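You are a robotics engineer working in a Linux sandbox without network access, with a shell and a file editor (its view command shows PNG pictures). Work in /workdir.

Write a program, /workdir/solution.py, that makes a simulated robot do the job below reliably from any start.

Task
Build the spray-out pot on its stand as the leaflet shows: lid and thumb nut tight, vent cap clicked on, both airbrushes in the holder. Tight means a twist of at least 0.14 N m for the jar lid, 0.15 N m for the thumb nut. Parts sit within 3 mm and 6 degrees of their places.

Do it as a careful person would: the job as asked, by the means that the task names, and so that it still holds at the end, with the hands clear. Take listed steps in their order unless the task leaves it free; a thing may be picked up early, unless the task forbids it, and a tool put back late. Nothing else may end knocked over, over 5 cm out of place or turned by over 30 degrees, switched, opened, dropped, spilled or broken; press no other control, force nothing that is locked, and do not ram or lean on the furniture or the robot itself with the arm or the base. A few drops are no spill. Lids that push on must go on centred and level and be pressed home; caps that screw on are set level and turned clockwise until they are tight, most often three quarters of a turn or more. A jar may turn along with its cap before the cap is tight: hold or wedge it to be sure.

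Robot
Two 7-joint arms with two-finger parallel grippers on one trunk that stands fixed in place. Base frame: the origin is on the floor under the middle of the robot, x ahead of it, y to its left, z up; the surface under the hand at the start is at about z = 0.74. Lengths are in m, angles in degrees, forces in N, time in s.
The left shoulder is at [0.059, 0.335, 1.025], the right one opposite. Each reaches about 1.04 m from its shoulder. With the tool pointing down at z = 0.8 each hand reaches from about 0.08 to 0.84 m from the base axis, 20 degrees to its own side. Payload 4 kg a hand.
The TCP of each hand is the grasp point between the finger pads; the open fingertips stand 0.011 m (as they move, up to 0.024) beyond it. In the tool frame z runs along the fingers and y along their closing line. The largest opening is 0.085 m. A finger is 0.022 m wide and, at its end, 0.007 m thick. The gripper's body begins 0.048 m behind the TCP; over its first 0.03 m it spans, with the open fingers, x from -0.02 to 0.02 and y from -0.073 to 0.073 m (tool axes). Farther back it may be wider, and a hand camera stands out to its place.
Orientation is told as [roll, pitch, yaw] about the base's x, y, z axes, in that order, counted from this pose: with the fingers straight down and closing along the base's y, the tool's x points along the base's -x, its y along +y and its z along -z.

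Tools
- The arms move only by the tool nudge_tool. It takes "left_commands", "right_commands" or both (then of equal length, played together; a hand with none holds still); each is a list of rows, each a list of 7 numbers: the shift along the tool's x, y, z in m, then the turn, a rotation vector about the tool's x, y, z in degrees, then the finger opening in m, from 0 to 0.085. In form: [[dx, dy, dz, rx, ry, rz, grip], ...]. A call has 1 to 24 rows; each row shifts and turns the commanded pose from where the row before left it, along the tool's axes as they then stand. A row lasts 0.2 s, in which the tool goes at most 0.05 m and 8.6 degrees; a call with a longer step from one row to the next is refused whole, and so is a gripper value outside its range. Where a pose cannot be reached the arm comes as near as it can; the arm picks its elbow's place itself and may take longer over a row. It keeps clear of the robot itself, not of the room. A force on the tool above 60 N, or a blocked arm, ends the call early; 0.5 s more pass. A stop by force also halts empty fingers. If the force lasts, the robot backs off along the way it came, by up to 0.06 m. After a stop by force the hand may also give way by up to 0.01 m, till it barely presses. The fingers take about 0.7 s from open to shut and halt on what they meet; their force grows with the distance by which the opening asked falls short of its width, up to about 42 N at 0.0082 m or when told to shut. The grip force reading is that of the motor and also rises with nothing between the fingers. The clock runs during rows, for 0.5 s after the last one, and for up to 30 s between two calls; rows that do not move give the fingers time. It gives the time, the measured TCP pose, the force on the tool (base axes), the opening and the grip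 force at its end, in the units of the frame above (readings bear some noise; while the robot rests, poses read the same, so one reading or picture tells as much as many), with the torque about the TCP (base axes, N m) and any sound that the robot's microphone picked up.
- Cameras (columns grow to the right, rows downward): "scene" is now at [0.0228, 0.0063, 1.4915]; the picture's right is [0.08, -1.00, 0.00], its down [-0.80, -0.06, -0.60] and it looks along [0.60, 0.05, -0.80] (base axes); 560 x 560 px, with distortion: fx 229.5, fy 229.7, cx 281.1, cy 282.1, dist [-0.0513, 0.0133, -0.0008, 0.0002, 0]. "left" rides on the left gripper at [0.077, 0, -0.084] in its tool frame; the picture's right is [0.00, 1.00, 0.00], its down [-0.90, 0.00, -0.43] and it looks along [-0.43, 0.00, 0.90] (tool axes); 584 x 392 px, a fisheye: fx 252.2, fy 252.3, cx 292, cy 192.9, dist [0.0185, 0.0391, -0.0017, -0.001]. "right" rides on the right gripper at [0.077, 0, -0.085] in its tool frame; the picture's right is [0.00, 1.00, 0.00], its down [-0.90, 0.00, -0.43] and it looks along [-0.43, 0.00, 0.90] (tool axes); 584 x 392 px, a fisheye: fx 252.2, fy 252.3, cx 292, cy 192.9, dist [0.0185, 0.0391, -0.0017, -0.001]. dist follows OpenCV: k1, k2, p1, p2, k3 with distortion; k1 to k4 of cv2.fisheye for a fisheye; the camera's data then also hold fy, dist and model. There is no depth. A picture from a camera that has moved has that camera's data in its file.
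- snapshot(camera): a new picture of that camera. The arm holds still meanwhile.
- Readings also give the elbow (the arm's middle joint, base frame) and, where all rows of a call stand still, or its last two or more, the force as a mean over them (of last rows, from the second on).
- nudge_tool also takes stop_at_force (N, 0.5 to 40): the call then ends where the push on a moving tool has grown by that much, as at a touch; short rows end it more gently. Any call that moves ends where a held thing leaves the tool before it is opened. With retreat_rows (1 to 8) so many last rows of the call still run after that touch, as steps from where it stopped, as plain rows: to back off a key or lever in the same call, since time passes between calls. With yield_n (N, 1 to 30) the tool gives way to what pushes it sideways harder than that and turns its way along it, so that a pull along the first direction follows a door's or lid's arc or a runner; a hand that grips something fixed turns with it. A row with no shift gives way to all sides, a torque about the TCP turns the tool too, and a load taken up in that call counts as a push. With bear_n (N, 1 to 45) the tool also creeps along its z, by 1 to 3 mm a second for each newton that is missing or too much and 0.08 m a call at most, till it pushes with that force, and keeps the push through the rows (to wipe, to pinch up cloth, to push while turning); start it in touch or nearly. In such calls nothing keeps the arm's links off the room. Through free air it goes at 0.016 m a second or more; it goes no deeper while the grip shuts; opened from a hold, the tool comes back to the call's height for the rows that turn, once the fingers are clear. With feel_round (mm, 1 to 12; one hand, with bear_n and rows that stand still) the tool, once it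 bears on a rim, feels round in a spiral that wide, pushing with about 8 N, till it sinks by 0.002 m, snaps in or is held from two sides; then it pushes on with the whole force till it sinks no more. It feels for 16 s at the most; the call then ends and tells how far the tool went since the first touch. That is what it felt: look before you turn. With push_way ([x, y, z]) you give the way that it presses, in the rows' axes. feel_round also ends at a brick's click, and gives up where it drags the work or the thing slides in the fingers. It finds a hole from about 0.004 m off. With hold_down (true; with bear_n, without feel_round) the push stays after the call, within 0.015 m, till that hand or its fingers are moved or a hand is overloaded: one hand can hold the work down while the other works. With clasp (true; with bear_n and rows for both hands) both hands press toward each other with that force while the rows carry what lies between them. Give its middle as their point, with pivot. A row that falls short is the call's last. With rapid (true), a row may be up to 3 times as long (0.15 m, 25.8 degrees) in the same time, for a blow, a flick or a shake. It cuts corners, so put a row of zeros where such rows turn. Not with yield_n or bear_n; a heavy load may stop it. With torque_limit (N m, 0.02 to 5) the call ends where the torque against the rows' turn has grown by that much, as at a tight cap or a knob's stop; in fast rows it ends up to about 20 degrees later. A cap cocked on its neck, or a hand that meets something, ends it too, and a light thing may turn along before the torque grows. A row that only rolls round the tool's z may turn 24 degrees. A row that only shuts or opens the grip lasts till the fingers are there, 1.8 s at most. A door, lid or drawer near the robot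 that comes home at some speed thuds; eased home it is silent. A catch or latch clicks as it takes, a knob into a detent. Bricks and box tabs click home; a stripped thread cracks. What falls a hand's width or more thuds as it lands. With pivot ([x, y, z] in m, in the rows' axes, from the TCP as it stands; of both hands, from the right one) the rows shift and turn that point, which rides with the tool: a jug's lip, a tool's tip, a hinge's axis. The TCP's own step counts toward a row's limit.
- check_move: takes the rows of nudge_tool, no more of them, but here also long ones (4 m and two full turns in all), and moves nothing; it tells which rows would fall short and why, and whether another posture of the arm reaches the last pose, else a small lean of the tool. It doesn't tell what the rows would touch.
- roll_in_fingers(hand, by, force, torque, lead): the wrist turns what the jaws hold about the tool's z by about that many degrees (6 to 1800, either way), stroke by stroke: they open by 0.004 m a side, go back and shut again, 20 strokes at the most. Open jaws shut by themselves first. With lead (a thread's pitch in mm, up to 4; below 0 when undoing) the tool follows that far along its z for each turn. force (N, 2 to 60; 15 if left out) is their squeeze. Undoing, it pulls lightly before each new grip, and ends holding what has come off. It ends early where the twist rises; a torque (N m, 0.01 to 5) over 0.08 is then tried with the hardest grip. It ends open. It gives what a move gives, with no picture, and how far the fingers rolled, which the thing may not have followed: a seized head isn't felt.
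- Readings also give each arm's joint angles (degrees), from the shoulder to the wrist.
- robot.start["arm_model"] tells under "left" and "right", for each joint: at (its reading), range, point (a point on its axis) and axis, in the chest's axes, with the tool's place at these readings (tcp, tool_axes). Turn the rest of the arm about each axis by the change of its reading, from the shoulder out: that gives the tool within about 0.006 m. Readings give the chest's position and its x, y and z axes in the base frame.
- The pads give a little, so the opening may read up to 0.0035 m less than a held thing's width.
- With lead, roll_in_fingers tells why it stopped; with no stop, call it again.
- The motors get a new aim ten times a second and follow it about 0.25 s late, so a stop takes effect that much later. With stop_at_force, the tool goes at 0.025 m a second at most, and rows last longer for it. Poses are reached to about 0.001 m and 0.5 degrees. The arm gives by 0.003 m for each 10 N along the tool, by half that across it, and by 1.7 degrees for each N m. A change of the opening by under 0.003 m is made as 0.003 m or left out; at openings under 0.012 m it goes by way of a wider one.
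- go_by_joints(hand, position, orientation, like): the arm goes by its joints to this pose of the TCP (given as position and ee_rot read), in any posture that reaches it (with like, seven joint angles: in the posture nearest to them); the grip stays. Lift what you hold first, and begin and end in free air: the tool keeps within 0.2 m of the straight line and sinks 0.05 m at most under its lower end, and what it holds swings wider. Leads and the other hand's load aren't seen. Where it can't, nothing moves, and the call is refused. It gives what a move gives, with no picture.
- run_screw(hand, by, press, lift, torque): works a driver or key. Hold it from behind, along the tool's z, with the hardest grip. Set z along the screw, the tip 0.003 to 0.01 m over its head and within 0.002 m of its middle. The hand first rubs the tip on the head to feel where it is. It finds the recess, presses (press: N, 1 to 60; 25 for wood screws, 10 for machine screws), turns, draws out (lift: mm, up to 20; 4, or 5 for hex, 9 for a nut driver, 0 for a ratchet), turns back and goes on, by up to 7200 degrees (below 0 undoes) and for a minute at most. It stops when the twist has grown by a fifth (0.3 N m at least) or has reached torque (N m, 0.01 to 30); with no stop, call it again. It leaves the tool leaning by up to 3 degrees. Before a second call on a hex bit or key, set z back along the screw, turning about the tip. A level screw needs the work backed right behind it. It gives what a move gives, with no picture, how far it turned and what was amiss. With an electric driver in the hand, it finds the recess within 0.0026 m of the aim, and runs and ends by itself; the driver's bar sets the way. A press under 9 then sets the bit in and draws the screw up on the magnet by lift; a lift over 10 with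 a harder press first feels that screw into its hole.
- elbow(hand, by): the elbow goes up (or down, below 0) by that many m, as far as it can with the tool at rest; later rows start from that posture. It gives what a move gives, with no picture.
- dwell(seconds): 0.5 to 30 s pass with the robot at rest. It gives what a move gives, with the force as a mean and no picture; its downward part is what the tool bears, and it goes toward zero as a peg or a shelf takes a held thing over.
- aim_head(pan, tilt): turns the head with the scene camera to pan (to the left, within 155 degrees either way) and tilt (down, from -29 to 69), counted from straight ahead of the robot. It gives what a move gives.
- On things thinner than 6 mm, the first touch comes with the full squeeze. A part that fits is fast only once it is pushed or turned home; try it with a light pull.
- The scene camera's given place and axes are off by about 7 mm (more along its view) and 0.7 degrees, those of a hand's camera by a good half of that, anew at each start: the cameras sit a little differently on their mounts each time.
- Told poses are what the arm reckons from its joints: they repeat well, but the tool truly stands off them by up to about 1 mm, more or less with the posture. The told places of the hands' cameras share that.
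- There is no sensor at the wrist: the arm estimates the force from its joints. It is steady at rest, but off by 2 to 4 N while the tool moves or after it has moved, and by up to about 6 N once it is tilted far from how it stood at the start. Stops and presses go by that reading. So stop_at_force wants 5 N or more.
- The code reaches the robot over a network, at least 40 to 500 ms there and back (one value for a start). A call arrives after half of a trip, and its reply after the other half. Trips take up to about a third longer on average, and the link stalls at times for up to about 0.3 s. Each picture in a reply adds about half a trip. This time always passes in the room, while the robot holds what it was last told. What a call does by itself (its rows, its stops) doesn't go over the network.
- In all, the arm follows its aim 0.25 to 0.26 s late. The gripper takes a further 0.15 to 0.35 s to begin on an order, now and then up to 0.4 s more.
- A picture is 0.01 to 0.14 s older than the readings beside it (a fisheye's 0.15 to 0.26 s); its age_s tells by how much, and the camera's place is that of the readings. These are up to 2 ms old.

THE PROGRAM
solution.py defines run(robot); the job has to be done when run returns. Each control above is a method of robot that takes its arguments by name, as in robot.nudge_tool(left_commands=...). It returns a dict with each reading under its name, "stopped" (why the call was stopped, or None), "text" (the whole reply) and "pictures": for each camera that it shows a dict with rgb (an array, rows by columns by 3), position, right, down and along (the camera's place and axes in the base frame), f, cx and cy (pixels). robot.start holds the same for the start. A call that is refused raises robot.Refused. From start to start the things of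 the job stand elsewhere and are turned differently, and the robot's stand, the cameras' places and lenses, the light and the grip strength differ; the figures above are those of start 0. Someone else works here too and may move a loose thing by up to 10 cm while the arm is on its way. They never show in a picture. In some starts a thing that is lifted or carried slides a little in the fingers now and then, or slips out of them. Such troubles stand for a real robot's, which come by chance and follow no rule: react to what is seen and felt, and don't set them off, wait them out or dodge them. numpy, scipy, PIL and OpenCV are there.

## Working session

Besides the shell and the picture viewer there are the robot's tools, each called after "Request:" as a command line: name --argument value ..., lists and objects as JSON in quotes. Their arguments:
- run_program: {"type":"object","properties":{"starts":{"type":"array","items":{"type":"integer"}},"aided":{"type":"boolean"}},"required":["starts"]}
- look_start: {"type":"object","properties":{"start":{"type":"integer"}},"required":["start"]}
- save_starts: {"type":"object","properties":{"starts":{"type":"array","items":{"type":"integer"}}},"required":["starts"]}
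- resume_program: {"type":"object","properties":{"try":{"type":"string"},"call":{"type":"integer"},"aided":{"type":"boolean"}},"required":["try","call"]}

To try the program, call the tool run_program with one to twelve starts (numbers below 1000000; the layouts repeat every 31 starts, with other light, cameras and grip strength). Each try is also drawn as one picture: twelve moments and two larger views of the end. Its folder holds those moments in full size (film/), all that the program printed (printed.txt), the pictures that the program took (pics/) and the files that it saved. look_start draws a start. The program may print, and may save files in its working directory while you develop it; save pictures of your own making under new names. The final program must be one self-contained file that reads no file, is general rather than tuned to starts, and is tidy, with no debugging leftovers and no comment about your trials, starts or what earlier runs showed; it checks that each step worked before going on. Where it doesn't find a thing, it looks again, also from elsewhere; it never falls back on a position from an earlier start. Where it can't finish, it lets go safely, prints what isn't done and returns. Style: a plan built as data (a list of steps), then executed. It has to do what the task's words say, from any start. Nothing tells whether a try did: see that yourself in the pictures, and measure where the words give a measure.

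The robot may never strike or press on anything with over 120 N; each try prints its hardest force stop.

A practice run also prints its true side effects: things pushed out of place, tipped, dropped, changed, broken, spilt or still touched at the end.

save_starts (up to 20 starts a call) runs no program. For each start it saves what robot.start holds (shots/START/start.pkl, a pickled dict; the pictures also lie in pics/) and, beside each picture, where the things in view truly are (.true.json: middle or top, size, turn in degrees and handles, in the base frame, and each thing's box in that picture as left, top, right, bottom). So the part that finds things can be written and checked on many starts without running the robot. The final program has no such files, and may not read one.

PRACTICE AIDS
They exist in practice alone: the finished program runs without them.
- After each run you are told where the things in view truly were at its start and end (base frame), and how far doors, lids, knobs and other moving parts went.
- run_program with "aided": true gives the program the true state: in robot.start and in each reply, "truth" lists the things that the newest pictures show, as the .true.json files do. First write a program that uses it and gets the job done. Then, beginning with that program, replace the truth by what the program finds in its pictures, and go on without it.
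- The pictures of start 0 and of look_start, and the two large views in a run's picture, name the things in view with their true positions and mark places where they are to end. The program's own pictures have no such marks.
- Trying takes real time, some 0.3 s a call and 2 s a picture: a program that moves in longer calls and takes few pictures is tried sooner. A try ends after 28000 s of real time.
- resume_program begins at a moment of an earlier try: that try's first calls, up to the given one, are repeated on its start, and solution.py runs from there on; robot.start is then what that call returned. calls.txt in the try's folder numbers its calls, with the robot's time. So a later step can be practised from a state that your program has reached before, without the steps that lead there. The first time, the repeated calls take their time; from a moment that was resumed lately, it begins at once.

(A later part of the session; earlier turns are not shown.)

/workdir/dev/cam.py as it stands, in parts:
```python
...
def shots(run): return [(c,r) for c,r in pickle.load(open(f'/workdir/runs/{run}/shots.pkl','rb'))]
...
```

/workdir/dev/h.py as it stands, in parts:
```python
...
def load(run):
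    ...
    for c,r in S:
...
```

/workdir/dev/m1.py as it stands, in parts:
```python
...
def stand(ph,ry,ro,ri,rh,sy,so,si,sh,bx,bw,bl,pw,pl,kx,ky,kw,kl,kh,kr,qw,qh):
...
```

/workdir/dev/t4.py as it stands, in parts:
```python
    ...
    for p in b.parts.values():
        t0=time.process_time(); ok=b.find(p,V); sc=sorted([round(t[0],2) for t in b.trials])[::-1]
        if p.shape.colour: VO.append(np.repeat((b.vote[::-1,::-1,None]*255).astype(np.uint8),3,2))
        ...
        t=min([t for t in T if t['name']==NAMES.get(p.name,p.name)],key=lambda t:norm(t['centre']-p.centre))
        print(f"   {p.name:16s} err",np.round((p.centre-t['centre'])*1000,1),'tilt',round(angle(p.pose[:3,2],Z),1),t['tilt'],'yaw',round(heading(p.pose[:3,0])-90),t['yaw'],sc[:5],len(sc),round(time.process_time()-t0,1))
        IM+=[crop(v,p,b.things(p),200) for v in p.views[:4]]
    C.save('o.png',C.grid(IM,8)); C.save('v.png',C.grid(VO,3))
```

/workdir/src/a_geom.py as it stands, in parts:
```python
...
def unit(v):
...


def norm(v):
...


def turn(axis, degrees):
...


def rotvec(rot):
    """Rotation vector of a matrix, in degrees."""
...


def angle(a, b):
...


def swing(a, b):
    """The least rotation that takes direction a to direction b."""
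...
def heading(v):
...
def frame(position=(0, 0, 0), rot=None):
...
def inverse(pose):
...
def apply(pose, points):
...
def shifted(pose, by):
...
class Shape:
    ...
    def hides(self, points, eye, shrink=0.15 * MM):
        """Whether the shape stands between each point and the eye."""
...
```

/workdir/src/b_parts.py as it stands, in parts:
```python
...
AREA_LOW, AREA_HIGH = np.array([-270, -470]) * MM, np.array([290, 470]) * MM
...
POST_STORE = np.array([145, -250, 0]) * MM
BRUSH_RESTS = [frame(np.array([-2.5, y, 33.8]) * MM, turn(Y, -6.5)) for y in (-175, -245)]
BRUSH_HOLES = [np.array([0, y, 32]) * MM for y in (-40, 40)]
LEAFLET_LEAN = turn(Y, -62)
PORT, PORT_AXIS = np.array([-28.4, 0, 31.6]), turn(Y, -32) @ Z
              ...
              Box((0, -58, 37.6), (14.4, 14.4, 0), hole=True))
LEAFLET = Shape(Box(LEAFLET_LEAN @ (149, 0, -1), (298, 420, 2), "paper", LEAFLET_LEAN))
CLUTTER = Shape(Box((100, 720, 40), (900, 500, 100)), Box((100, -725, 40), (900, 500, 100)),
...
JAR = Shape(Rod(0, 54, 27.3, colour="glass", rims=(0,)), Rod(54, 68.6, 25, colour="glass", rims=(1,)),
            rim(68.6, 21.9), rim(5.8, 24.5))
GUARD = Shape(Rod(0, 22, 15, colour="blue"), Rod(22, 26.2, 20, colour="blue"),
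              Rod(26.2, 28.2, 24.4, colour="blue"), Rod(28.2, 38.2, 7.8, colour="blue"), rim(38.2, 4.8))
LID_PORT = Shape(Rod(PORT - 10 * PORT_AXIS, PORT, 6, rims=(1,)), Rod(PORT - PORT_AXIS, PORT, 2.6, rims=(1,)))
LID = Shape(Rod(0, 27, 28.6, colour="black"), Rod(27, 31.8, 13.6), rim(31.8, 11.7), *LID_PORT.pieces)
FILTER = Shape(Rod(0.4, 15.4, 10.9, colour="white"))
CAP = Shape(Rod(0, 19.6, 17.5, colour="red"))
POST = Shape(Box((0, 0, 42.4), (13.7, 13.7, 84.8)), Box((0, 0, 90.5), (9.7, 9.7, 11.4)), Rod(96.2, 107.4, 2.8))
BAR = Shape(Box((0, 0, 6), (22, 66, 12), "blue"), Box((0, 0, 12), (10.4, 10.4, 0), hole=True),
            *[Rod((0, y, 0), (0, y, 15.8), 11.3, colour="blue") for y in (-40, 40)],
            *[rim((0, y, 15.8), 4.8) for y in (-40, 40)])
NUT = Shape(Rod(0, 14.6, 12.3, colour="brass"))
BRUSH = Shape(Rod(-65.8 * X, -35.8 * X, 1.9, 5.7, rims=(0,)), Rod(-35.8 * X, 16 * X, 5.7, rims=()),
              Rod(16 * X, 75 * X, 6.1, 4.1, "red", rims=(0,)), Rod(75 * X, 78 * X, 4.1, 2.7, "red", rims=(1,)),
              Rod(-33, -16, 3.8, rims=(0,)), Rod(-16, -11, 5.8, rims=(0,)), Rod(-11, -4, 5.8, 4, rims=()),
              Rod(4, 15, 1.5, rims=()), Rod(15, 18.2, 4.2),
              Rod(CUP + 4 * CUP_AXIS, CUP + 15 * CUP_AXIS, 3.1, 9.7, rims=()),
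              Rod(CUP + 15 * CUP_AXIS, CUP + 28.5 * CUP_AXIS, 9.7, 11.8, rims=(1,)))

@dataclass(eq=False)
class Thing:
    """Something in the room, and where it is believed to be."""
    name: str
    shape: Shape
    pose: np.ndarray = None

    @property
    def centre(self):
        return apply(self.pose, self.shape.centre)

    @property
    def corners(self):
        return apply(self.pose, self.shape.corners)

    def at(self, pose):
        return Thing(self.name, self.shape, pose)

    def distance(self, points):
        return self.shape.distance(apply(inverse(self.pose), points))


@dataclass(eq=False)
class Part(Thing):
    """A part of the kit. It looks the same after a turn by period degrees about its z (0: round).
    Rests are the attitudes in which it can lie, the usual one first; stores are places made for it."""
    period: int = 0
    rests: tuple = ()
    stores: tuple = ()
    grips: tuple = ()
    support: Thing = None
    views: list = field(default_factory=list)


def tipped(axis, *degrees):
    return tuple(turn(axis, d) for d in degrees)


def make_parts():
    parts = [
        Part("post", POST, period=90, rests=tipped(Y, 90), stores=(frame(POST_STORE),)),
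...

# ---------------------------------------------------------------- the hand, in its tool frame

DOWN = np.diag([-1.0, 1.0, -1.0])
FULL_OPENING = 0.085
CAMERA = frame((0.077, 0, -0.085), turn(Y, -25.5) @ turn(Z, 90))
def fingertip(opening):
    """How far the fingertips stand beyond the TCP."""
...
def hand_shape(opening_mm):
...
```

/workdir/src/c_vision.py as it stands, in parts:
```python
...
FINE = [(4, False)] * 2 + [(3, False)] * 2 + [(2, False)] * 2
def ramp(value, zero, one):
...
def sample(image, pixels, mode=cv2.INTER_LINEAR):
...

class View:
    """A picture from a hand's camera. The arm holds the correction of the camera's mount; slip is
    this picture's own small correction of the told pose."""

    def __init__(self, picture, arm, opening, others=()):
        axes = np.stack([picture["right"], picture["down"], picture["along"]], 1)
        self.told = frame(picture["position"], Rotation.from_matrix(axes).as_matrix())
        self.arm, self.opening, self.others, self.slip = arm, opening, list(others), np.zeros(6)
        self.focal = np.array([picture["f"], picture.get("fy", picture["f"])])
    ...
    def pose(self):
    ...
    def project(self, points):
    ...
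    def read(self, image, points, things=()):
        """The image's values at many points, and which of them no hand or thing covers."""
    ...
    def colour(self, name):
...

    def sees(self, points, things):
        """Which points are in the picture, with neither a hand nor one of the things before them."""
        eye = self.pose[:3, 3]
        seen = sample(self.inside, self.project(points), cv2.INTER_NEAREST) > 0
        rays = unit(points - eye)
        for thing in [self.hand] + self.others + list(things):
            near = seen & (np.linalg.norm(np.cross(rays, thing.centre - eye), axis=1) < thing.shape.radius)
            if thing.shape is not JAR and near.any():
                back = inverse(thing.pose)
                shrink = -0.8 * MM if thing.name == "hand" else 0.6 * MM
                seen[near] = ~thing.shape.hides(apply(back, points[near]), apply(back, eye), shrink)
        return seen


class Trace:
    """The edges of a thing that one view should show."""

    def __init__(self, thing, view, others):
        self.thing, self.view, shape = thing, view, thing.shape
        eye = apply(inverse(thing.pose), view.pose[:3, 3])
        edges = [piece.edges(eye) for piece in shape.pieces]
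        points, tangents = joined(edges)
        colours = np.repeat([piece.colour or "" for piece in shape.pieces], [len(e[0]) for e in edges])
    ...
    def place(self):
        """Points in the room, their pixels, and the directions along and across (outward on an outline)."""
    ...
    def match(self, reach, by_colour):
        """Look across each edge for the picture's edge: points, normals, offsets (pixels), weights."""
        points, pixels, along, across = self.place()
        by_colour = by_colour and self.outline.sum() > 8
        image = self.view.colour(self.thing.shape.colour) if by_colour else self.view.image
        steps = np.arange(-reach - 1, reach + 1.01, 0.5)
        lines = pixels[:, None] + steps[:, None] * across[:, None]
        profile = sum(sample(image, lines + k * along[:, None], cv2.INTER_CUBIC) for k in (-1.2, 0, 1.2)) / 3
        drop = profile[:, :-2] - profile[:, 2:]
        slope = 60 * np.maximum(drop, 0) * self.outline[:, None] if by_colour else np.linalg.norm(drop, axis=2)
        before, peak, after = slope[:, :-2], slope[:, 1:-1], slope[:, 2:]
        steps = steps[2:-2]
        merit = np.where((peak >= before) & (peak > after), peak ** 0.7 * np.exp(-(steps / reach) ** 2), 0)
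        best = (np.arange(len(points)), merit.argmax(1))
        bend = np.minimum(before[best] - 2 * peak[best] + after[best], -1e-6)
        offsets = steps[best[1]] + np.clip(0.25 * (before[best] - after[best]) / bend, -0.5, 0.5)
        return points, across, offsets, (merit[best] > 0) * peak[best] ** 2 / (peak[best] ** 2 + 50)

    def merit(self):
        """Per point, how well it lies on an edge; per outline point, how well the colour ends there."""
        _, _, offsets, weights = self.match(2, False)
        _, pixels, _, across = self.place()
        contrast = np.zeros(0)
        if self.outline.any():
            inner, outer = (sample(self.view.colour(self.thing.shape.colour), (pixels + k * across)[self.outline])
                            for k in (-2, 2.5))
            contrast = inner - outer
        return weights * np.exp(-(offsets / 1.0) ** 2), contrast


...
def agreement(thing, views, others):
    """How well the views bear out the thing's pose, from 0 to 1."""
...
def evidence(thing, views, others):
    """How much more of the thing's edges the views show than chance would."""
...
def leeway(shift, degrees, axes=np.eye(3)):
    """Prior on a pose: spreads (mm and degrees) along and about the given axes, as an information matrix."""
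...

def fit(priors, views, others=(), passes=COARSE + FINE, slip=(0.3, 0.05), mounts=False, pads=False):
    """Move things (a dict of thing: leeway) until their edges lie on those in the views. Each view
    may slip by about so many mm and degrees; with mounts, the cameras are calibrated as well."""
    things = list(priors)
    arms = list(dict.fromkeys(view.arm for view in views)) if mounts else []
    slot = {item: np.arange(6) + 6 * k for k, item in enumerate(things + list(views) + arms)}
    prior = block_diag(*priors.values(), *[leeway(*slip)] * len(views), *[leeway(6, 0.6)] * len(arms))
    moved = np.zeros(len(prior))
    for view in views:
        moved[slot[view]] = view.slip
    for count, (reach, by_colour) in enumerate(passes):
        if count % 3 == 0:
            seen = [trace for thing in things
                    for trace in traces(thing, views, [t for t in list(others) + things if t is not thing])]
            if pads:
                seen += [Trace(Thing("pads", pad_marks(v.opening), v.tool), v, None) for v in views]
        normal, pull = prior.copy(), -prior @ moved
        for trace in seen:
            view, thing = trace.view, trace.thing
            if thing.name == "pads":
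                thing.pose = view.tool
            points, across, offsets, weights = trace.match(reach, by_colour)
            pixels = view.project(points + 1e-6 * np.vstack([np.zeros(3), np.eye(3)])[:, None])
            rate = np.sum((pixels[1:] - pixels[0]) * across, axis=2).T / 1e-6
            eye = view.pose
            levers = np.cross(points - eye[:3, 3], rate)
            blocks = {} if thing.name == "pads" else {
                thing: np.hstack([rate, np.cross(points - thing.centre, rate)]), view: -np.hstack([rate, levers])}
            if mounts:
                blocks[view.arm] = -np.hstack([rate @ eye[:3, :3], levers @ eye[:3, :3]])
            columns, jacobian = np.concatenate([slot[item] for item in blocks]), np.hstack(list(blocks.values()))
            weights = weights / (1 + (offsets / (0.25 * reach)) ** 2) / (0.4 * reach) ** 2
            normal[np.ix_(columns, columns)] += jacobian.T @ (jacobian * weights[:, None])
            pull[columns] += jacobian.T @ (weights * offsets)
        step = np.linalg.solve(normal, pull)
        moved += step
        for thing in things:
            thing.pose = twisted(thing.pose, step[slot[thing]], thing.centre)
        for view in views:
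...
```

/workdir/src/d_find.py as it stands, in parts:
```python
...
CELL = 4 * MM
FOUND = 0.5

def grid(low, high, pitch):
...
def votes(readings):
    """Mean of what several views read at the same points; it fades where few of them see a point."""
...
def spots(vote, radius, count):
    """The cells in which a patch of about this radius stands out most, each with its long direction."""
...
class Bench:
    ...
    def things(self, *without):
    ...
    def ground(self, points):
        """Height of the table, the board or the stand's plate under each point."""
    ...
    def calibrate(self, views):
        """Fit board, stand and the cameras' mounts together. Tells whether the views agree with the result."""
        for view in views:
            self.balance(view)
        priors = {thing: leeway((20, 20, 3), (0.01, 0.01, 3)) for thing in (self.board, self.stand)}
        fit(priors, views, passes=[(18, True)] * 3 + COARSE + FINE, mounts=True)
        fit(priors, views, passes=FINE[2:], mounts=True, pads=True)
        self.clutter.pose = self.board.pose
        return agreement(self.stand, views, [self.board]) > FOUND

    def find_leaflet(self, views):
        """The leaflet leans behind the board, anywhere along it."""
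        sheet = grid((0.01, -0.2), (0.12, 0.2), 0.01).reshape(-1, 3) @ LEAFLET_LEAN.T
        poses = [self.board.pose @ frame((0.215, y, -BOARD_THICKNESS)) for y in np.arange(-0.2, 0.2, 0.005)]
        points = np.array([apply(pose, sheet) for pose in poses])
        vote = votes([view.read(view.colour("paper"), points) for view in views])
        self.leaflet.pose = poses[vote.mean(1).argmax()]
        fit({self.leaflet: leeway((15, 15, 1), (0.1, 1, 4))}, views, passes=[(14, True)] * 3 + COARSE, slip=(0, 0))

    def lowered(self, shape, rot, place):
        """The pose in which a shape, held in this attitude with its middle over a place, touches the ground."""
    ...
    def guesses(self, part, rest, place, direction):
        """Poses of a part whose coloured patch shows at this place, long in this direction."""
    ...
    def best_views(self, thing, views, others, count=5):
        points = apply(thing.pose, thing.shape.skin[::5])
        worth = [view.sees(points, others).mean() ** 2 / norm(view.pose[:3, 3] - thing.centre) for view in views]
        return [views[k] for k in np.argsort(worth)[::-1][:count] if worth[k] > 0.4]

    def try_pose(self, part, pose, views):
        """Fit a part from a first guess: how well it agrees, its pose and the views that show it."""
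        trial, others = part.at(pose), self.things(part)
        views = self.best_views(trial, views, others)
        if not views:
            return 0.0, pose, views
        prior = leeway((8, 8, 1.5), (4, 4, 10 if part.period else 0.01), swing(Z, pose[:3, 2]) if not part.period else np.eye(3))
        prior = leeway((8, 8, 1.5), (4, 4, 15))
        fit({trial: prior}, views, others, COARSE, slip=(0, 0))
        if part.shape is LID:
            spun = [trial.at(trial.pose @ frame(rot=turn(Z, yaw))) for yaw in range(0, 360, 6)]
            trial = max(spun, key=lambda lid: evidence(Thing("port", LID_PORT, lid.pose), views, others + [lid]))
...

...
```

View /workdir/pics/o.png

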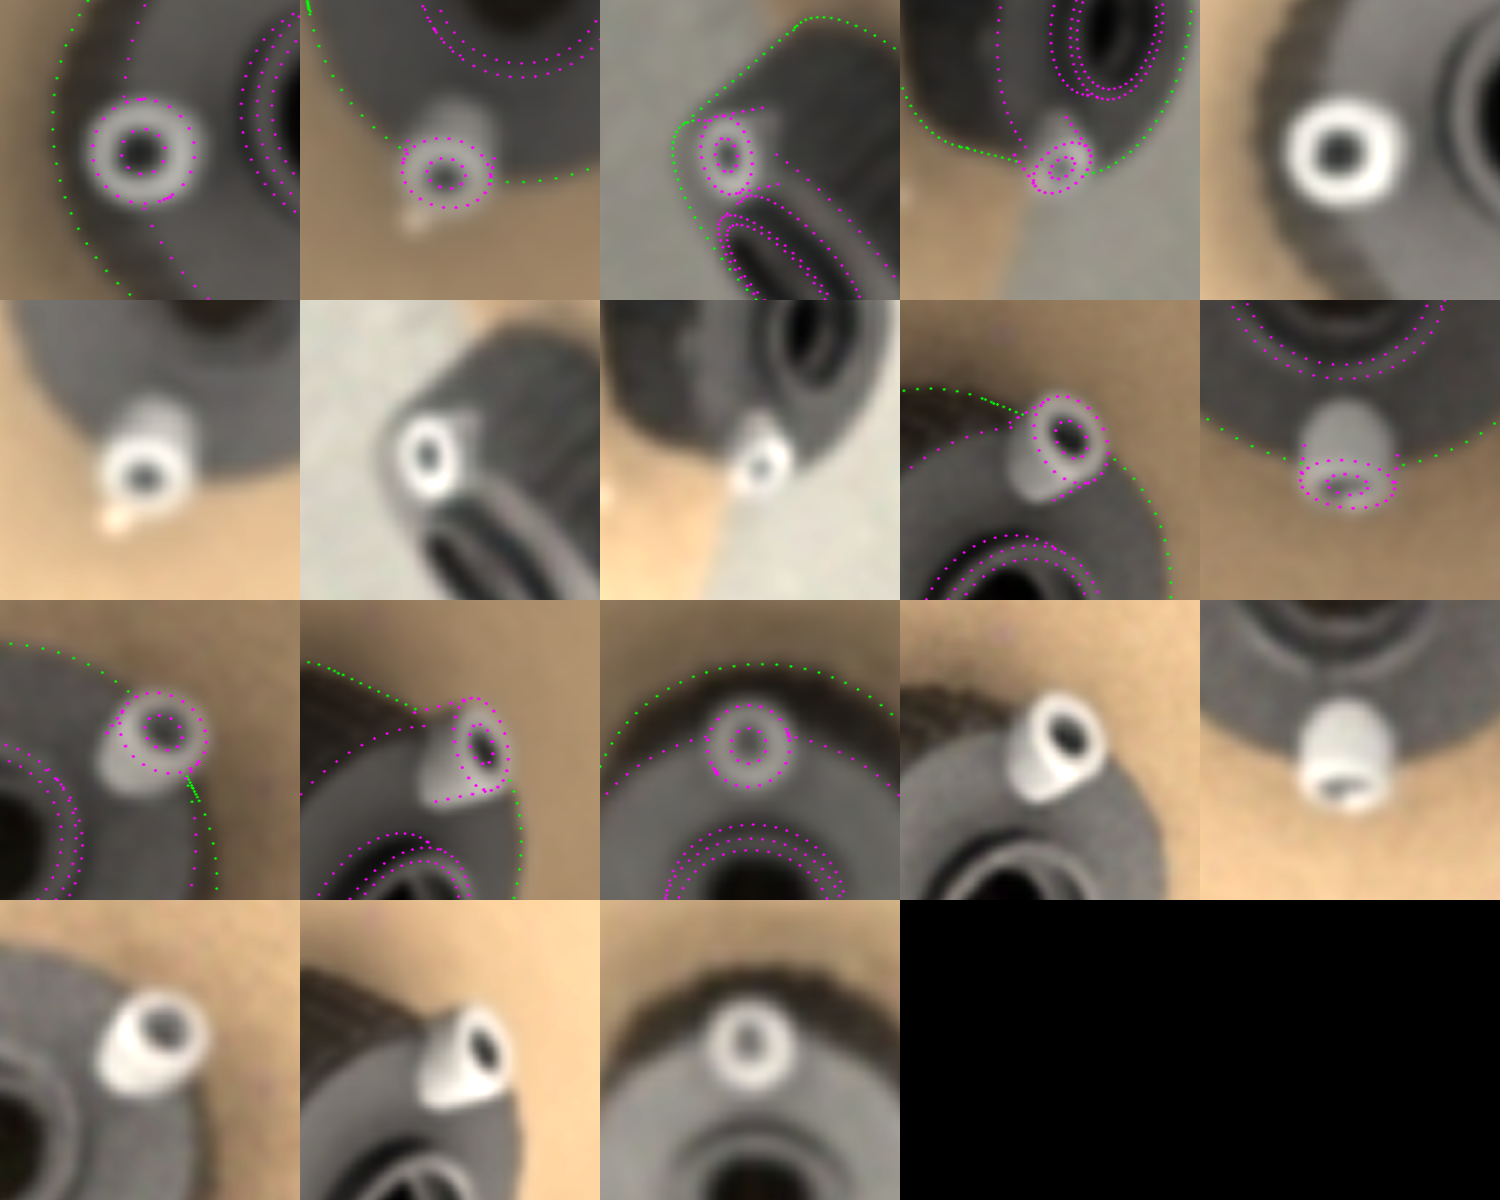

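```bash
cd /workdir/dev; cat > t6.py <<'EOF'
from h import *
for run in ('008_start13','008_start7'):
    for c,r in C.shots(run):
        st=r['state']; sg=1 if c=='left' else -1
        P=frame(st[c+'_position'],Rotation.from_euler('xyz',st[c+'_ee_rot'],degrees=True).as_matrix()@DOWN)
        S=np.array([.059,.335*sg,1.025]); W=apply(P,[0,0,-.3095]); d=norm(W-S); a=(.4208**2-.3143**2+d*d)/2/d; n=unit(W-S); up=unit(Z-n*n[2])
        E=S+a*n+math.sqrt(max(.4208**2-a*a,0))*up; back=P[:3,:3].T@(E-W); e=np.array(st[c+'_elbow'])-S
        print(c,round(d,3),'u',round(heading(back)%360),'bend',round(angle(-back,Z)),st[c+'_joint angles'],'swivel',round(math.degrees(math.atan2(e@np.cross(up,n),e@up))))
EOF
python3 t6.py
```

```text
left 0.554 u 17 bend 74 [-10.7, 28.0, -43.2, 82.8, 19.3, 77.0, 146.4] swivel 23
left 0.628 u 38 bend 56 [19.2, 52.1, -31.1, 63.7, 38.4, 61.2, 125.9] swivel 26
left 0.705 u 34 bend 83 [6.7, 64.0, -31.3, 33.9, 28.1, 84.6, 136.7] swivel 31
left 0.617 u 55 bend 79 [-16.0, 50.8, -35.3, 66.0, 6.4, 77.2, 108.2] swivel 29
left 0.542 u 135 bend 46 [21.4, 37.1, -8.7, 86.7, -5.2, 44.7, 40.1] swivel 6
left 0.604 u 206 bend 61 [32.3, 44.0, 15.1, 71.5, -9.7, 61.0, -17.3] swivel -10
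right 0.555 u 343 bend 75 [-11.2, 28.5, -44.1, 82.3, 19.8, 77.7, 146.4] swivel -24
right 0.582 u 330 bend 48 [7.3, 46.8, -32.9, 76.1, 38.4, 54.5, 130.5] swivel -25
right 0.7 u 334 bend 84 [-2.4, 63.2, -31.8, 35.9, 28.0, 85.5, 144.4] swivel -31
right 0.624 u 313 bend 83 [-24.7, 51.7, -34.3, 63.7, 7.4, 81.6, 117.3] swivel -28
right 0.505 u 239 bend 44 [7.7, 33.4, -12.6, 94.6, -5.7, 42.8, 51.1] swivel -8
right 0.571 u 164 bend 56 [22.0, 39.6, 12.9, 79.9, -8.7, 56.5, -7.9] swivel 8
left 0.554 u 17 bend 74 [-11.4, 28.3, -44.3, 82.6, 19.9, 77.3, 145.9] swivel 24
left 0.519 u 28 bend 40 [0.9, 39.4, -33.7, 91.0, 38.5, 47.1, 129.3] swivel 22
left 0.647 u 22 bend 72 [-11.3, 54.3, -32.9, 56.7, 27.1, 75.2, 143.2] swivel 28
left 0.588 u 40 bend 80 [-32.5, 46.6, -33.2, 73.8, 5.7, 78.3, 123.6] swivel 25
left 0.448 u 114 bend 40 [3.4, 26.5, -11.2, 106.5, -10.5, 38.4, 59.7] swivel 6
left 0.516 u 192 bend 50 [20.2, 33.1, 15.2, 93.0, -10.0, 50.5, -1.7] swivel -8
right 0.552 u 343 bend 74 [-11.3, 27.9, -43.8, 83.1, 19.4, 76.9, 146.5] swivel -23
right 0.617 u 314 bend 55 [25.4, 50.8, -31.1, 66.9, 39.6, 61.0, 118.1] swivel -26
right 0.686 u 320 bend 80 [9.9, 60.3, -32.0, 42.8, 27.7, 82.2, 129.1] swivel -30
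right 0.572 u 302 bend 72 [-14.0, 45.3, -36.5, 78.3, 4.2, 69.0, 103.2] swivel -27
right 0.524 u 218 bend 42 [33.3, 34.8, -1.9, 90.9, -10.1, 41.8, 37.2] swivel -2
right 0.586 u 147 bend 59 [43.3, 42.2, 21.9, 76.7, -14.0, 59.7, -20.6] swivel 14
```

```bash
cd /workdir && python3 - <<'EOF'
p='src/c_vision.py'; s=open(p).read()
a=s.index('    def sees(self'); b=s.index('class Trace')
s=s[:a]+'''    def sees(self, points, things):
        """Which points are in the picture, with neither a hand nor one of the things before them."""
        framed = sample(self.inside, self.project(points), cv2.INTER_NEAREST) > 0
        return framed & in_sight(points, self.pose[:3, 3], [self.hand] + self.others + list(things))


'''+s[b:]
s=s.replace('''class View:''','''def in_sight(points, eye, things):
    """Which points none of the things hides from the eye. The jar is clear."""
    seen, rays = np.ones(len(points), bool), unit(points - eye)
    for thing in things:
        towards = thing.centre - eye
        near = seen & (towards @ towards - (rays @ towards) ** 2 < thing.shape.radius ** 2)
        if thing.shape is not JAR and near.any():
            back = inverse(thing.pose)
            shrink = -0.8 * MM if thing.name == "hand" else 0.6 * MM
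            seen[near] = ~thing.shape.hides(apply(back, points[near]), apply(back, eye), shrink)
    return seen


class View:''')
s=s.replace('''        profile = sum(sample(image, lines + k * along[:, None], cv2.INTER_CUBIC) for k in (-1.2, 0, 1.2)) / 3
''','''        strips = [sample(image, lines + k * along[:, None], cv2.INTER_CUBIC) for k in (-1.2, 0, 1.2)]
        profile = sum(strips) / 3
''')
s=s.replace('''        return points, across, offsets, (merit[best] > 0) * peak[best] ** 2 / (peak[best] ** 2 + 50)
''','''        askew = 0 if by_colour else np.sum((strips[0] - strips[2])[:, 2:-2][best] ** 2, axis=1)
        return points, across, offsets, (merit[best] > 0) * peak[best] ** 2 / (peak[best] ** 2 + 1.5 * askew + 20)
''')
s=s.replace("np.exp(-(offsets / 1.0) ** 2), contrast","np.exp(-(offsets / slack) ** 2), contrast")
s=s.replace('''        _, pixels, _, across = self.place()
        contrast''','''        points, pixels, _, across = self.place()
        slack = 0.5 + 0.3 * MM * self.view.focal[0] / norm(points[0] - self.view.pose[:3, 3])
        contrast''')
s=s.replace('''    slot = {item: np.arange(6) + 6 * k for k, item in enumerate(things + list(views) + arms)}
    prior = block_diag(*priors.values(), *[leeway(*slip)] * len(views), *[leeway(6, 0.6)] * len(arms))
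    moved = np.zeros(len(prior))
    for view in views:''','''    loose = list(views) if slip else []
    slot = {item: np.arange(6) + 6 * k for k, item in enumerate(things + loose + arms)}
    prior = block_diag(*priors.values(), *[leeway(0.3, 0.05)] * len(loose), *[leeway(6, 0.6)] * len(arms))
    moved = np.zeros(len(prior))
    for view in loose:''')
s=s.replace('slip=(0.3, 0.05), mounts','slip=False, mounts')
s=s.replace('''Each view
    may slip by about so many mm and degrees; with mounts, the cameras are calibrated as well."""''','''With slip, each
    view's own pose is corrected too; with mounts, the cameras are calibrated; pads adds the fingers' marks."""''')
s=s.replace('''            blocks = {} if thing.name == "pads" else {
                thing: np.hstack([rate, np.cross(points - thing.centre, rate)]), view: -np.hstack([rate, levers])}
            if mounts:
                blocks[view.arm] = -np.hstack([rate @ eye[:3, :3], levers @ eye[:3, :3]])
''','''            blocks = {view.arm: -np.hstack([rate @ eye[:3, :3], levers @ eye[:3, :3]])} if mounts else {}
            if thing in slot:
                blocks[thing] = np.hstack([rate, np.cross(points - thing.centre, rate)])
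                blocks.update({view: -np.hstack([rate, levers])} if slip else {})
''')
s=s.replace('''        for view in views:
            view.slip = moved''','''        for view in loose:
            view.slip = moved''')
open(p,'w').write(s)

p='src/b_parts.py'; s=open(p).read()
s=s.replace("LEAFLET_LEAN = turn(Y, -62)","LEAFLET_LEAN = turn(Y, -60)")
s=s.replace('''"paper", LEAFLET_LEAN))''','''"paper", LEAFLET_LEAN),
                Box((105, 0, 12), (170, 420, 24)), Box((115, 0, 35), (140, 420, 70)), Box((125, 0, 70), (80, 420, 140)))''')
s=s.replace('''    views: list = field(default_factory=list)
''','')
open(p,'w').write(s)

p='src/d_find.py'; s=open(p).read()
s=s.replace("COARSE + FINE, mounts=True)","COARSE + FINE, slip=True, mounts=True)").replace("FINE[2:], mounts=True","FINE[2:], slip=True, mounts=True").replace(", slip=(0, 0))",")")
a=s.index('    def try_pose')
s=s[:a]+'''    def trial(self, part, pose, views):
        """Fit a part from a first guess: the weight of the evidence, the fitted copy and the views that show it."""
        copy, others = part.at(pose), self.things(part)
        views = self.best_views(copy, views, others)
        if len(views) >= 2:
            fit({copy: leeway((8, 8, 1.5), (4, 4, 15))}, views, others)
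            overlaps = any(other.distance(copy.centre[None])[0] < 0 for other in others)
            score = agreement(copy, views, others)
            if not overlaps:
                return score, copy, views
        return 0.0, copy, views

    def polish(self, part, views):
        """Turn the lid until its port matches, and level a part that stands flat."""
        others, tilt = self.things(part), 4
        level = self.lowered(part.shape, swing(part.pose[:3, 2], Z) @ part.pose[:3, :3], part.centre)
        if gap(level, part.pose)[1] < 4.5 and abs(part.at(level).centre[2] - part.centre[2]) < 2.2 * MM:
            part.pose, tilt = level, 0.01
        if part.shape is LID:
            spun = [part.pose @ frame(rot=turn(Z, yaw)) for yaw in range(0, 360, 3)]
            part.pose = max(spun, key=lambda pose: evidence(Thing("port", LID_PORT, pose), views, [part.at(pose)]))
        fit({part: leeway((2, 2, tilt / 4), (tilt, tilt, 4))}, views, others, FINE)

    def find(self, part, views):
        """Search the views for a loose part. Tells whether it was found."""
        trials = [self.trial(part, self.board.pose @ store, views) for store in part.stores]
        if part.shape.colour:
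            painted = part.shape.painted
            points = apply(self.board.pose, grid(AREA_LOW, AREA_HIGH, CELL))
            points[..., 2] = self.ground(points) + 0.55 * np.ptp(painted.corners, axis=0).min()
            covers = self.things(part, self.board, self.clutter, *[self.stand] * (part.shape is not LID))
            vote = votes([view.read(view.colour(part.shape.colour), points, covers) for view in views])
            self.vote = vote
            for cell, direction in spots(vote, painted.radius, 4):
                for rest in part.rests:
                    trials += [self.trial(part, pose, views) for pose in self.guesses(part, rest, points[cell], direction)]
        self.trials = trials
        score, copy, views = max(trials, key=lambda trial: trial[0], default=(0, None, []))
        part.pose = copy.pose if score > FOUND else None
        if score > FOUND:
            self.polish(part, views)
        return score > FOUND
'''
s=s.replace("if worth[k] > 0.4]","if worth[k] > 0.8]").replace("FOUND = 0.5","FOUND = 0.4")
open(p,'w').write(s)
p='dev/t4.py'; s=open(p).read()
s=s.replace("sc=sorted([round(t[0],2) for t in b.trials])[::-1]","tr=sorted(b.trials,key=lambda t:-t[0]); w=tr[0][1]; sc=[round(tr[0][0],2)]+[round(t[0],2) for t in tr if norm(t[1].centre-w.centre)<.02 and 25<angle(t[1].pose[:3,2],w.pose[:3,2])<(155 if p.shape in(CAP,NUT,FILTER) else 181)][:1]+['else']+[round(t[0],2) for t in tr if norm(t[1].centre-w.centre)>.02][:1]")
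s=s.replace("for v in p.views[:4]","for v in b.best_views(p,V,b.things(p),4)").replace(",len(sc)",",len(tr)")
open(p,'w').write(s)
EOF
cd dev; (python3 t4.py 008_start7 008_start0 > /tmp/a.txt &  python3 t4.py 008_start13 008_start15 > /tmp/b.txt; wait; cat /tmp/a.txt /tmp/b.txt)
```

```text
008_start7 True [0.56  0.104 0.746] 0.0 True [0.5628 0.1    0.7461]
 leaflet [0.8754 0.0492 0.8699] [-0.0124  2.2342  1.1247] [([0.872, 0.049, 0.873], -89.0)] 2.1
   post             err [-0.6 -0.4 -0.4] tilt 0.0 0 yaw -90 -90.0 [0.49, 'else'] 1 0.1
   lid              err [0.5 0.  0.3] tilt 0.0 0 yaw -268 92.0 [0.44, 'else', 0.13] 4 1.3
   holder bar       err [-0.6 -0.5 -0.2] tilt 0.0 0 yaw -110 70.0 [0.83, 0.63, 'else', 0.22] 24 3.1
   splash guard     err [-0.4  0.4 -0. ] tilt 0.0 0 yaw -90 -38.0 [0.8, 0.45, 'else', 0.14] 89 9.1
   vent cap         err [-0.2 -0.  -0.3] tilt 0.0 0 yaw -95 60.0 [0.76, 0.48, 'else', 0.21] 41 3.1
   first airbrush   err [-0.9 -0.9 -0. ] tilt 84.3 81 yaw 18 35.0 [0.57, 0.52, 'else', 0.53] 18 3.0
   second airbrush  err [-0.4  0.3 -0.5] tilt 93.9 95 yaw -188 39.0 [0.53, 0.46, 'else', 0.31] 10 1.6
   thumb nut        err [-1.1 -0.2  0.2] tilt 0.0 0 yaw -91 113.0 [0.72, 0.43, 'else', 0.08] 36 2.6
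   filter           err [ 0.  -0.3  0.4] tilt 28.9 30 yaw -88 114.0 [0.72, 0.44, 'else', 0.23] 67 4.3
   jar NOT FOUND [0.38, 0.12, 'else', 0.11]
008_start0 True [0.616 0.    0.746] 0.0 True [0.6136 0.0006 0.7461]
 leaflet [0.933  0.0004 0.8699] [ 0.0379  2.3872 -0.0588] [([0.928, 0.0, 0.873], -90.0)] 1.8
   post             err [ 0.2  0.6 -0.5] tilt 0.0 0 yaw -91 -90.0 [0.48, 'else'] 1 0.1
   lid              err [0.3 0.5 0.2] tilt 0.0 0 yaw -90 -90.0 [0.49, 'else', 0.13] 4 1.2
   holder bar       err [ 0.8  0.4 -0.3] tilt 0.0 0 yaw -264 -84.0 [0.82, 0.67, 'else', 0.22] 24 3.4
   splash guard     err [ 0.8 -0.5  1.2] tilt 69.8 71 yaw -95 -85.0 [0.64, 0.34, 'else'] 66 9.6
   vent cap         err [ 0.8  0.4 -0.4] tilt 0.0 0 yaw -95 -28.0 [0.84, 0.49, 'else', 0.08] 50 3.8
   first airbrush   err [ 0.9  0.2 -1.4] tilt 6.9 6 yaw -90 -90.0 [0.69, 'else', 0.67] 18 3.2
   second airbrush  err [ 0.9  0.4 -1.2] tilt 6.7 6 yaw -91 -90.0 [0.67, 'else', 0.11] 19 3.4
   thumb nut        err [0.7 0.4 0.1] tilt 0.0 0 yaw -90 17.0 [0.67, 0.45, 'else'] 27 2.0
   filter           err [0.6 0.4 0.4] tilt 23.3 28 yaw -89 -117.0 [0.69, 0.48, 'else', 0.12] 70 4.0
   jar              err [0.5 0.6 0.1] tilt 0.0 0 yaw -90 82.0 [0.57, 0.12, 'else', 0.1] 37 3.9
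008_start13 True [ 0.62  -0.052  0.746] 0.0 True [ 0.6132 -0.0502  0.746 ]
 leaflet [0.9285 0.0211 0.8704] [0.0476 1.869  1.5515] [([0.926, 0.022, 0.873], -89.0)] 2.0
   post             err [ 0.3 -0.3 -0.3] tilt 0.0 0 yaw -91 -90.0 [0.51, 'else'] 1 0.1
   lid              err [-0.1  0.  -0.4] tilt 10.7 11 yaw 69 70.0 [0.5, 'else', 0.13] 4 1.1
   holder bar       err [ 0.3 -0.4 -0.1] tilt 0.0 0 yaw 86 -94.0 [0.84, 0.66, 'else', 0.23] 24 3.3
   splash guard     err [ 0.3 -0.   0.1] tilt 0.0 0 yaw -90 -41.0 [0.83, 0.39, 'else', 0.15] 77 11.0
   vent cap         err [ 0.2 -0.2 -0.2] tilt 0.0 0 yaw -90 56.0 [0.83, 0.46, 'else', 0.24] 44 3.3
   first airbrush   err [-0.3 -1.3  0.4] tilt 92.2 91 yaw -205 48.0 [0.57, 0.51, 'else', 0.55] 18 3.1
   second airbrush  err [-1.  -0.8 -0.3] tilt 80.9 81 yaw 36 55.0 [0.55, 0.48, 'else', 0.34] 14 2.4
   thumb nut        err [ 0.  -0.2  0.3] tilt 0.0 0 yaw -88 -72.0 [0.77, 0.47, 'else'] 36 2.6
   filter           err [-0.1  0.   0. ] tilt 25.5 28 yaw -97 38.0 [0.75, 0.43, 'else'] 52 3.5
   jar              err [-0.2 -0.4  0.3] tilt 0.0 0 yaw -89 7.0 [0.41, 0.11, 'else', 0.1] 36 4.7
008_start15 True [ 0.568 -0.056  0.746] 0.0 True [ 0.5631 -0.0499  0.7462]
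 leaflet [ 0.8775 -0.0673  0.8697] [-0.0143  1.6876  0.2985] [([0.875, -0.067, 0.873], -90.0)] 1.9
   post             err [ 0.4 -0.  -0.4] tilt 0.0 0 yaw -91 -90.0 [0.52, 'else'] 1 0.1
   lid              err [ 0.1 -0.3  0.1] tilt 0.3 0 yaw 73 74.0 [0.51, 'else', 0.1] 4 1.3
   holder bar       err [ 0.   0.  -0.2] tilt 0.0 0 yaw 76 -104.0 [0.85, 0.66, 'else', 0.25] 24 3.5
   splash guard     err [ 0.3 -0.1 -0.1] tilt 71.8 71 yaw 61 -90.0 [0.64, 0.24, 'else', 0.13] 66 10.0
   vent cap         err [ 0.2  0.1 -0.3] tilt 0.0 0 yaw -94 18.0 [0.85, 0.6, 'else', 0.2] 43 3.4
   first airbrush   err [ 0.6 -0.1 -0.6] tilt 6.3 6 yaw -90 -90.0 [0.7, 'else', 0.58] 18 3.3
   second airbrush  err [ 0.1 -1.2  0.4] tilt 89.9 90 yaw -234 38.0 [0.58, 0.5, 'else', 0.32] 14 2.7
   thumb nut        err [-0.1 -0.   0.2] tilt 0.0 0 yaw -91 -171.0 [0.77, 0.48, 'else'] 36 2.7
   filter           err [ 0.5 -0.7  0.4] tilt 25.8 28 yaw -89 160.0 [0.69, 0.43, 'else', 0.15] 69 4.4
   jar              err [ 0.  -0.2  0.2] tilt 10.1 10 yaw -88 -82.0 [0.44, 0.11, 'else', 0.15] 39 5.0
```

```bash
cd /workdir && python3 - <<'EOF'
p='src/b_parts.py'; s=open(p).read()
s=s.replace("turn(Y, -60)","turn(Y, -62)")
a=s.index('@dataclass(eq=False)\nclass Part'); b=s.index('# ---------------------------------------------------------------- the hand')
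s=s[:a]+'''@dataclass
class Grip:
    """A way to pinch a part across the z axis of a frame in it. The fingers reach down to floor (mm)
    in that frame; the hand may stand at each of the azimuths and lean by each of the pitches."""
    width: float
    floor: float
    azimuths: tuple = tuple(range(0, 360, 15))
    pitches: tuple = (0, 12, -12, 24, -24, 36, 50, 65, 80, 95)
    cost: float = 0.0
    base: np.ndarray = field(default_factory=frame)


@dataclass(eq=False)
class Part(Thing):
    """A part of the kit. It looks the same after a turn by period degrees about its z (0: round), and
    counts as seen from this agreement on. It lies in one of its rests, or stands in one of its stores."""
    seen_from: float = 0.5
    period: int = 0
    grips: tuple = ()
    rests: tuple = ()
    stores: tuple = ()
    support: Thing = None


def tipped(axis, *degrees):
    return tuple(turn(axis, d) for d in degrees)


def make_parts():
    square = (0, 90, 180, 270)
    brush_grips = [Grip(12, -9, (0, 180), (0, 10, -10, 20, -20), base=frame(4 * MM * X))]
    brush_grips += [Grip(11, floor, (0, 180), (0, 12, -12, 24), 1 + (x - 22) / 12 + (floor + 5) / 2,
                         frame(x * MM * X, turn(X, side * roll)))
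                    for x in (22, 32, 42) for side in (-1, 1) for roll in range(70, 101, 5) for floor in (-5, -3.5)]
    parts = [
        Part("post", POST, None, 0.33, 90, [Grip(13.9, 52, square)], tipped(Y, 90), [frame(POST_STORE)]),
        Part("lid", LID, None, 0.3, 360, [Grip(57.2, 8, (0, 20, 40, 140, 160, 180, 200, 220, 320, 340))], tipped(Y, 0)),
        Part("holder bar", BAR, None, 0.5, 180, [Grip(22, 2, (90, 270))], tipped(Y, 0, 180, 90)),
        Part("splash guard", GUARD, None, 0.48, 0, [Grip(16, 29.7), Grip(30, 5, cost=4)], tipped(Y, 0, 71, 149, 180)),
        Part("vent cap", CAP, None, 0.5, 0, [Grip(35, 9.5)], tipped(Y, 0, 90)),
        Part("first airbrush", BRUSH, None, 0.42, 360, brush_grips, tipped(X, 80, -80), BRUSH_RESTS),
        Part("second airbrush", BRUSH, None, 0.42, 360, brush_grips, tipped(X, 80, -80), BRUSH_RESTS),
        Part("thumb nut", NUT, None, 0.45, 0, [Grip(24.6, 3)], tipped(Y, 0, 90)),
        Part("filter", FILTER, None, 0.45, 0, [Grip(22, 7.5)], tipped(Y, 0, 90)),
        Part("jar", JAR, None, 0.25, 0, [Grip(55, 33)], tipped(Y, 0, 90)),
    ]
    return {part.name: part for part in parts}


'''+s[b:]
s=s.replace('''    def at(self, pose):''','''    @property
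    def skin(self):
        return apply(self.pose, self.shape.skin)

    def at(self, pose):''')
open(p,'w').write(s)
p='src/d_find.py'; s=open(p).read()
s=s.replace("(0.1, 1, 4)","(0.01, 0.01, 4)").replace("FOUND = 0.4\n","").replace("[self.board]) > FOUND","[self.board]) > 0.5")
s=s.replace('''        part.pose = copy.pose if score > FOUND else None
        if score > FOUND:
            self.polish(part, views)
        return score > FOUND
''','''        part.pose = copy.pose if score > part.seen_from else None
        if part.pose is not None:
            self.polish(part, views)
        return part.pose is not None

    def carry_along(self, thing, before, without):
        """A thing has moved from the pose before: what is fitted on it has moved with it."""
        for part in self.parts.values():
            if part.support is thing and part not in without:
                earlier, part.pose = part.pose, thing.pose @ inverse(before) @ part.pose
                self.carry_along(part, earlier, without)

    def follow(self, priors, views, passes=COARSE + FINE):
        """Correct the poses of things that should be about where they are believed to be."""
        fixed = {self.board: leeway(0.05, 0.01), self.stand: leeway((0.5, 0.5, 0.05), (0.01, 0.01, 0.3))}
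        before = self.stand.pose
        fit(fixed, views, self.things(*fixed), [(6, False)] + FINE, slip=True)
        self.carry_along(self.stand, before, ())
        before = {thing: thing.pose for thing in priors}
        fit(priors, views, self.things(*priors), passes)
        for thing, pose in before.items():
            self.carry_along(thing, pose, priors)

    def shows(self, part, views):
        return agreement(part, views, self.things(part)) > part.seen_from
''')
open(p,'w').write(s)
EOF
cat > src/e_arm.py <<'EOF'


# ---------------------------------------------------------------- the arms

UPPER_ARM, FOREARM, WRIST = 0.4208, 0.3143, 0.3095
ROWS_PER_CALL = 24
HOME_JOINTS = [-25, 20, -30, 100, 10, 65, 120]


class Trouble(Exception):
    """Something did not go as it should."""


def between(start, goal, share):
    """The pose that lies this share of the straight way from start to goal."""
    rot = Rotation.from_rotvec(share * rotvec(goal[:3, :3] @ start[:3, :3].T), degrees=True).as_matrix()
    return frame(start[:3, 3] + share * (goal[:3, 3] - start[:3, 3]), rot @ start[:3, :3])


def backed(tool, distance):
    return shifted(tool, -distance * tool[:3, 2])


def clearance(movers, obstacles, table, enough=0.03):
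    """The least distance of some things from other things and the table, up to what is enough."""
    least = enough
    for mover in movers:
        points = mover.skin
        least = min(least, points[:, 2].min() - table)
        for obstacle in obstacles:
            skin = obstacle.skin
            near = np.all((points > skin.min(0) - 0.03) & (points < skin.max(0) + 0.03), axis=1)
            if near.any():
                close = np.all((skin > points[near].min(0) - 0.03) & (skin < points[near].max(0) + 0.03), axis=1)
                least = min([least, obstacle.distance(points[near]).min(), *mover.distance(skin[close])])
    return least


class Arm:
    """One arm. Its aim is where the tool is believed to be under the pose last commanded."""

    def __init__(self, robot, name):
        self.robot, self.name, self.side = robot, name, 1 if name == "left" else -1
        chest = frame(robot.start["chest position"], np.array(robot.start["chest axes"]).T)
        self.shoulder = apply(chest, (0.059, 0.335 * self.side, 0))
        self.home = frame((0.36, 0.42 * self.side, 1.03), turn(Z, 70 * self.side) @ DOWN)
        self.mount, self.gain = np.eye(4), np.ones(3)
        self.load = self.hold = None
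        self.note(robot.start)
        self.aim, self.asked = self.pose, min(self.opening, FULL_OPENING)

    def note(self, reply):
        """Take in the readings of a reply. Tells why the call was stopped, if it was."""
        attitude = Rotation.from_euler("xyz", reply[self.name + "_ee_rot"], degrees=True).as_matrix() @ DOWN
        self.pose = frame(reply[self.name + "_position"], attitude)
        self.force, self.torque = (np.array(reply[self.name + key]) for key in ("_wrist_force", "_torque"))
        self.opening, self.text = reply[self.name + "_opening"], reply["text"]
        return reply["stopped"]

    def believe(self, aim):
        self.aim = aim
        if self.load:
            self.load.pose = aim @ self.hold

    def body(self, pose=None, opening=None):
        """The hand, and what it holds, as they stand or would stand at a pose."""
        pose = self.aim if pose is None else pose
        hand = Thing("hand", hand_shape(round((self.opening if opening is None else opening) / MM)), pose)
        return [hand, self.load.at(pose @ self.hold)] if self.load else [hand]

    def posture(self, pose):
        """With the elbow up: the wrist's distance from the shoulder, its bend, and its roll from its stop."""
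        wrist = apply(pose, -WRIST * Z) - self.shoulder
        reach, out = norm(wrist), unit(wrist)
        along = (UPPER_ARM ** 2 - FOREARM ** 2 + reach ** 2) / (2 * reach)
        elbow = along * out + math.sqrt(max(UPPER_ARM ** 2 - along ** 2, 0)) * unit(Z - out * out[2])
        forearm = (wrist - elbow) @ pose[:3, :3]
        return reach, angle(forearm, Z), heading(-forearm) % 360

    def strain(self, pose):
        """How awkward a pose is for the arm; infinite where it cannot be reached."""
        reach, bend, roll = self.posture(pose)
        if not (0.3 < reach < 0.719 and 15 < bend < 110 and 4 < roll < 356):
            return math.inf
        return float(ramp(reach, 0.69, 0.72) + ramp(bend, 95, 110) + ramp(bend, 30, 15) + ramp(abs(roll - 180), 130, 200))

    def drawn_in(self, pose):
        """The pose, moved towards the shoulder if it is beyond reach."""
        inward = unit((self.shoulder - apply(pose, -WRIST * Z)) * (1, 1, 0))
        return shifted(pose, 1.1 * max(self.posture(pose)[0] - 0.72, 0) * inward)

    def way(self, start, goal, step=0.045, degrees=8.0):
        """Poses on the straight way to a goal, with the wrist rolling so that it keeps off its stop."""
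        first, last = self.posture(start)[2], self.posture(goal)[2]
        distance, turning = gap(start, goal)
        leaned = frame(goal[:3, 3], swing(start[:3, 2], goal[:3, 2]) @ start[:3, :3])

        def pose_at(share):
            if turning < 5:
                return between(start, goal, share)
            pose = between(start, leaned, share)
            return pose @ frame(rot=turn(Z, self.posture(pose)[2] - first - share * (last - first)))

        for count in itertools.count(max(1, math.ceil(distance / step), math.ceil(turning / degrees))):
            poses = [start] + [pose_at(k / count) for k in range(1, count)] + [goal]
            if all(gap(a, b)[1] <= degrees for a, b in zip(poses, poses[1:])):
                return poses[1:]
            if count > 150:
                raise Trouble(f"the {self.name} wrist cannot turn that way")

    def play(self, poses, **options):
        """Go through poses, one a row. Tells why the move was stopped, if it was."""
        for first in range(0, len(poses), ROWS_PER_CALL):
            chunk = poses[first:first + ROWS_PER_CALL]
            steps = [inverse(a) @ b for a, b in zip([self.aim] + chunk, chunk)]
            rows = [np.r_[step[:3, 3], rotvec(step[:3, :3]), self.asked].round(6).tolist() for step in steps]
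            stopped = self.note(self.robot.nudge_tool(**{self.name + "_commands": rows}, **options))
            short = "out of reach" in self.text or gap(self.pose, chunk[-1])[0] > 0.012
            self.believe(self.pose if stopped or short or "bear_n" in options else between(chunk[-1], self.pose, 0.2))
            if stopped or (short and "bear_n" not in options):
                return stopped or "it fell short"
        return None

    def go(self, *goals, step=0.045):
        """Move through free air."""
        stops = [self.aim, *goals]
        stopped = self.play([pose for a, b in zip(stops, goals) for pose in self.way(a, b, step)])
        if stopped:
            raise Trouble(f"the {self.name} arm was stopped: {stopped}")

    def touch(self, goal, force, step=0.005):
        """Move slowly towards a goal. Tells whether the tool met something on the way."""
        return self.play(self.way(self.aim, goal, step), stop_at_force=force) is not None

    def press(self, force, seconds, **options):
        """Bear straight down."""
        down = (-Z @ self.aim[:3, :3]).round(4).tolist()
        self.play([self.aim] * round(seconds / 0.2), bear_n=force, push_way=down, **options)

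    def jaws(self, opening):
        self.asked = float(np.clip(opening, 0, FULL_OPENING))
        self.play([self.aim])

    def rest(self, seconds=0.5):
        self.note(self.robot.dwell(seconds=seconds))

    def unfold(self):
        """Go home by the joints, into the posture that all other moves start from."""
        attitude = Rotation.from_matrix(self.home[:3, :3] @ DOWN).as_euler("xyz", degrees=True)
        stopped = self.note(self.robot.go_by_joints(hand=self.name, position=self.home[:3, 3].tolist(),
                                                    orientation=attitude.tolist(), like=HOME_JOINTS))
        self.believe(self.pose)
        if stopped:
            raise Trouble(f"the {self.name} arm was stopped: {stopped}")


# ---------------------------------------------------------------- grasps and viewpoints

@dataclass
class Grasp:
    """Where the tool is in the frame of the part that it holds."""
    tool: np.ndarray
    width: float
    cost: float


def grasps(part):
    for grip in part.grips:
        tip = fingertip(grip.width * MM)
        for azimuth, pitch in itertools.product(grip.azimuths, grip.pitches):
            side, rot = 1 if pitch >= 0 else -1, turn(Y, pitch) @ DOWN
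            lowest_corner = np.array([side * (11 - 20 * min(abs(pitch), 90) / 90), 0, grip.floor]) * MM
            tool = frame(lowest_corner - rot @ (-side * 11 * MM, 0, tip), rot)
            yield Grasp(grip.base @ frame(rot=turn(Z, azimuth)) @ tool, grip.width * MM, grip.cost + abs(pitch) / 12)


@functools.lru_cache(maxsize=None)
def viewpoints():
    """Tool poses, as upright as may be, from which the camera has the origin well in view."""
    poses = []
    for distance, elevation, azimuth, yaw in itertools.product((0.17, 0.21, 0.26), (25, 40, 55, 75),
                                                               range(0, 360, 30), range(0, 360, 45)):
        eye, rot = turn(Z, azimuth) @ turn(Y, -elevation) @ X * distance, turn(Z, yaw) @ DOWN
        gaze = rot @ turn(Y, -15) @ Z
        rot = turn(np.cross(eye, gaze), max(angle(gaze, -eye) - 14, 0)) @ rot
        if rot[2, 2] < -0.6:
            poses.append(frame(eye - rot @ CAMERA[:3, 3], rot))
    return poses
EOF
```

```text
(no output)
```

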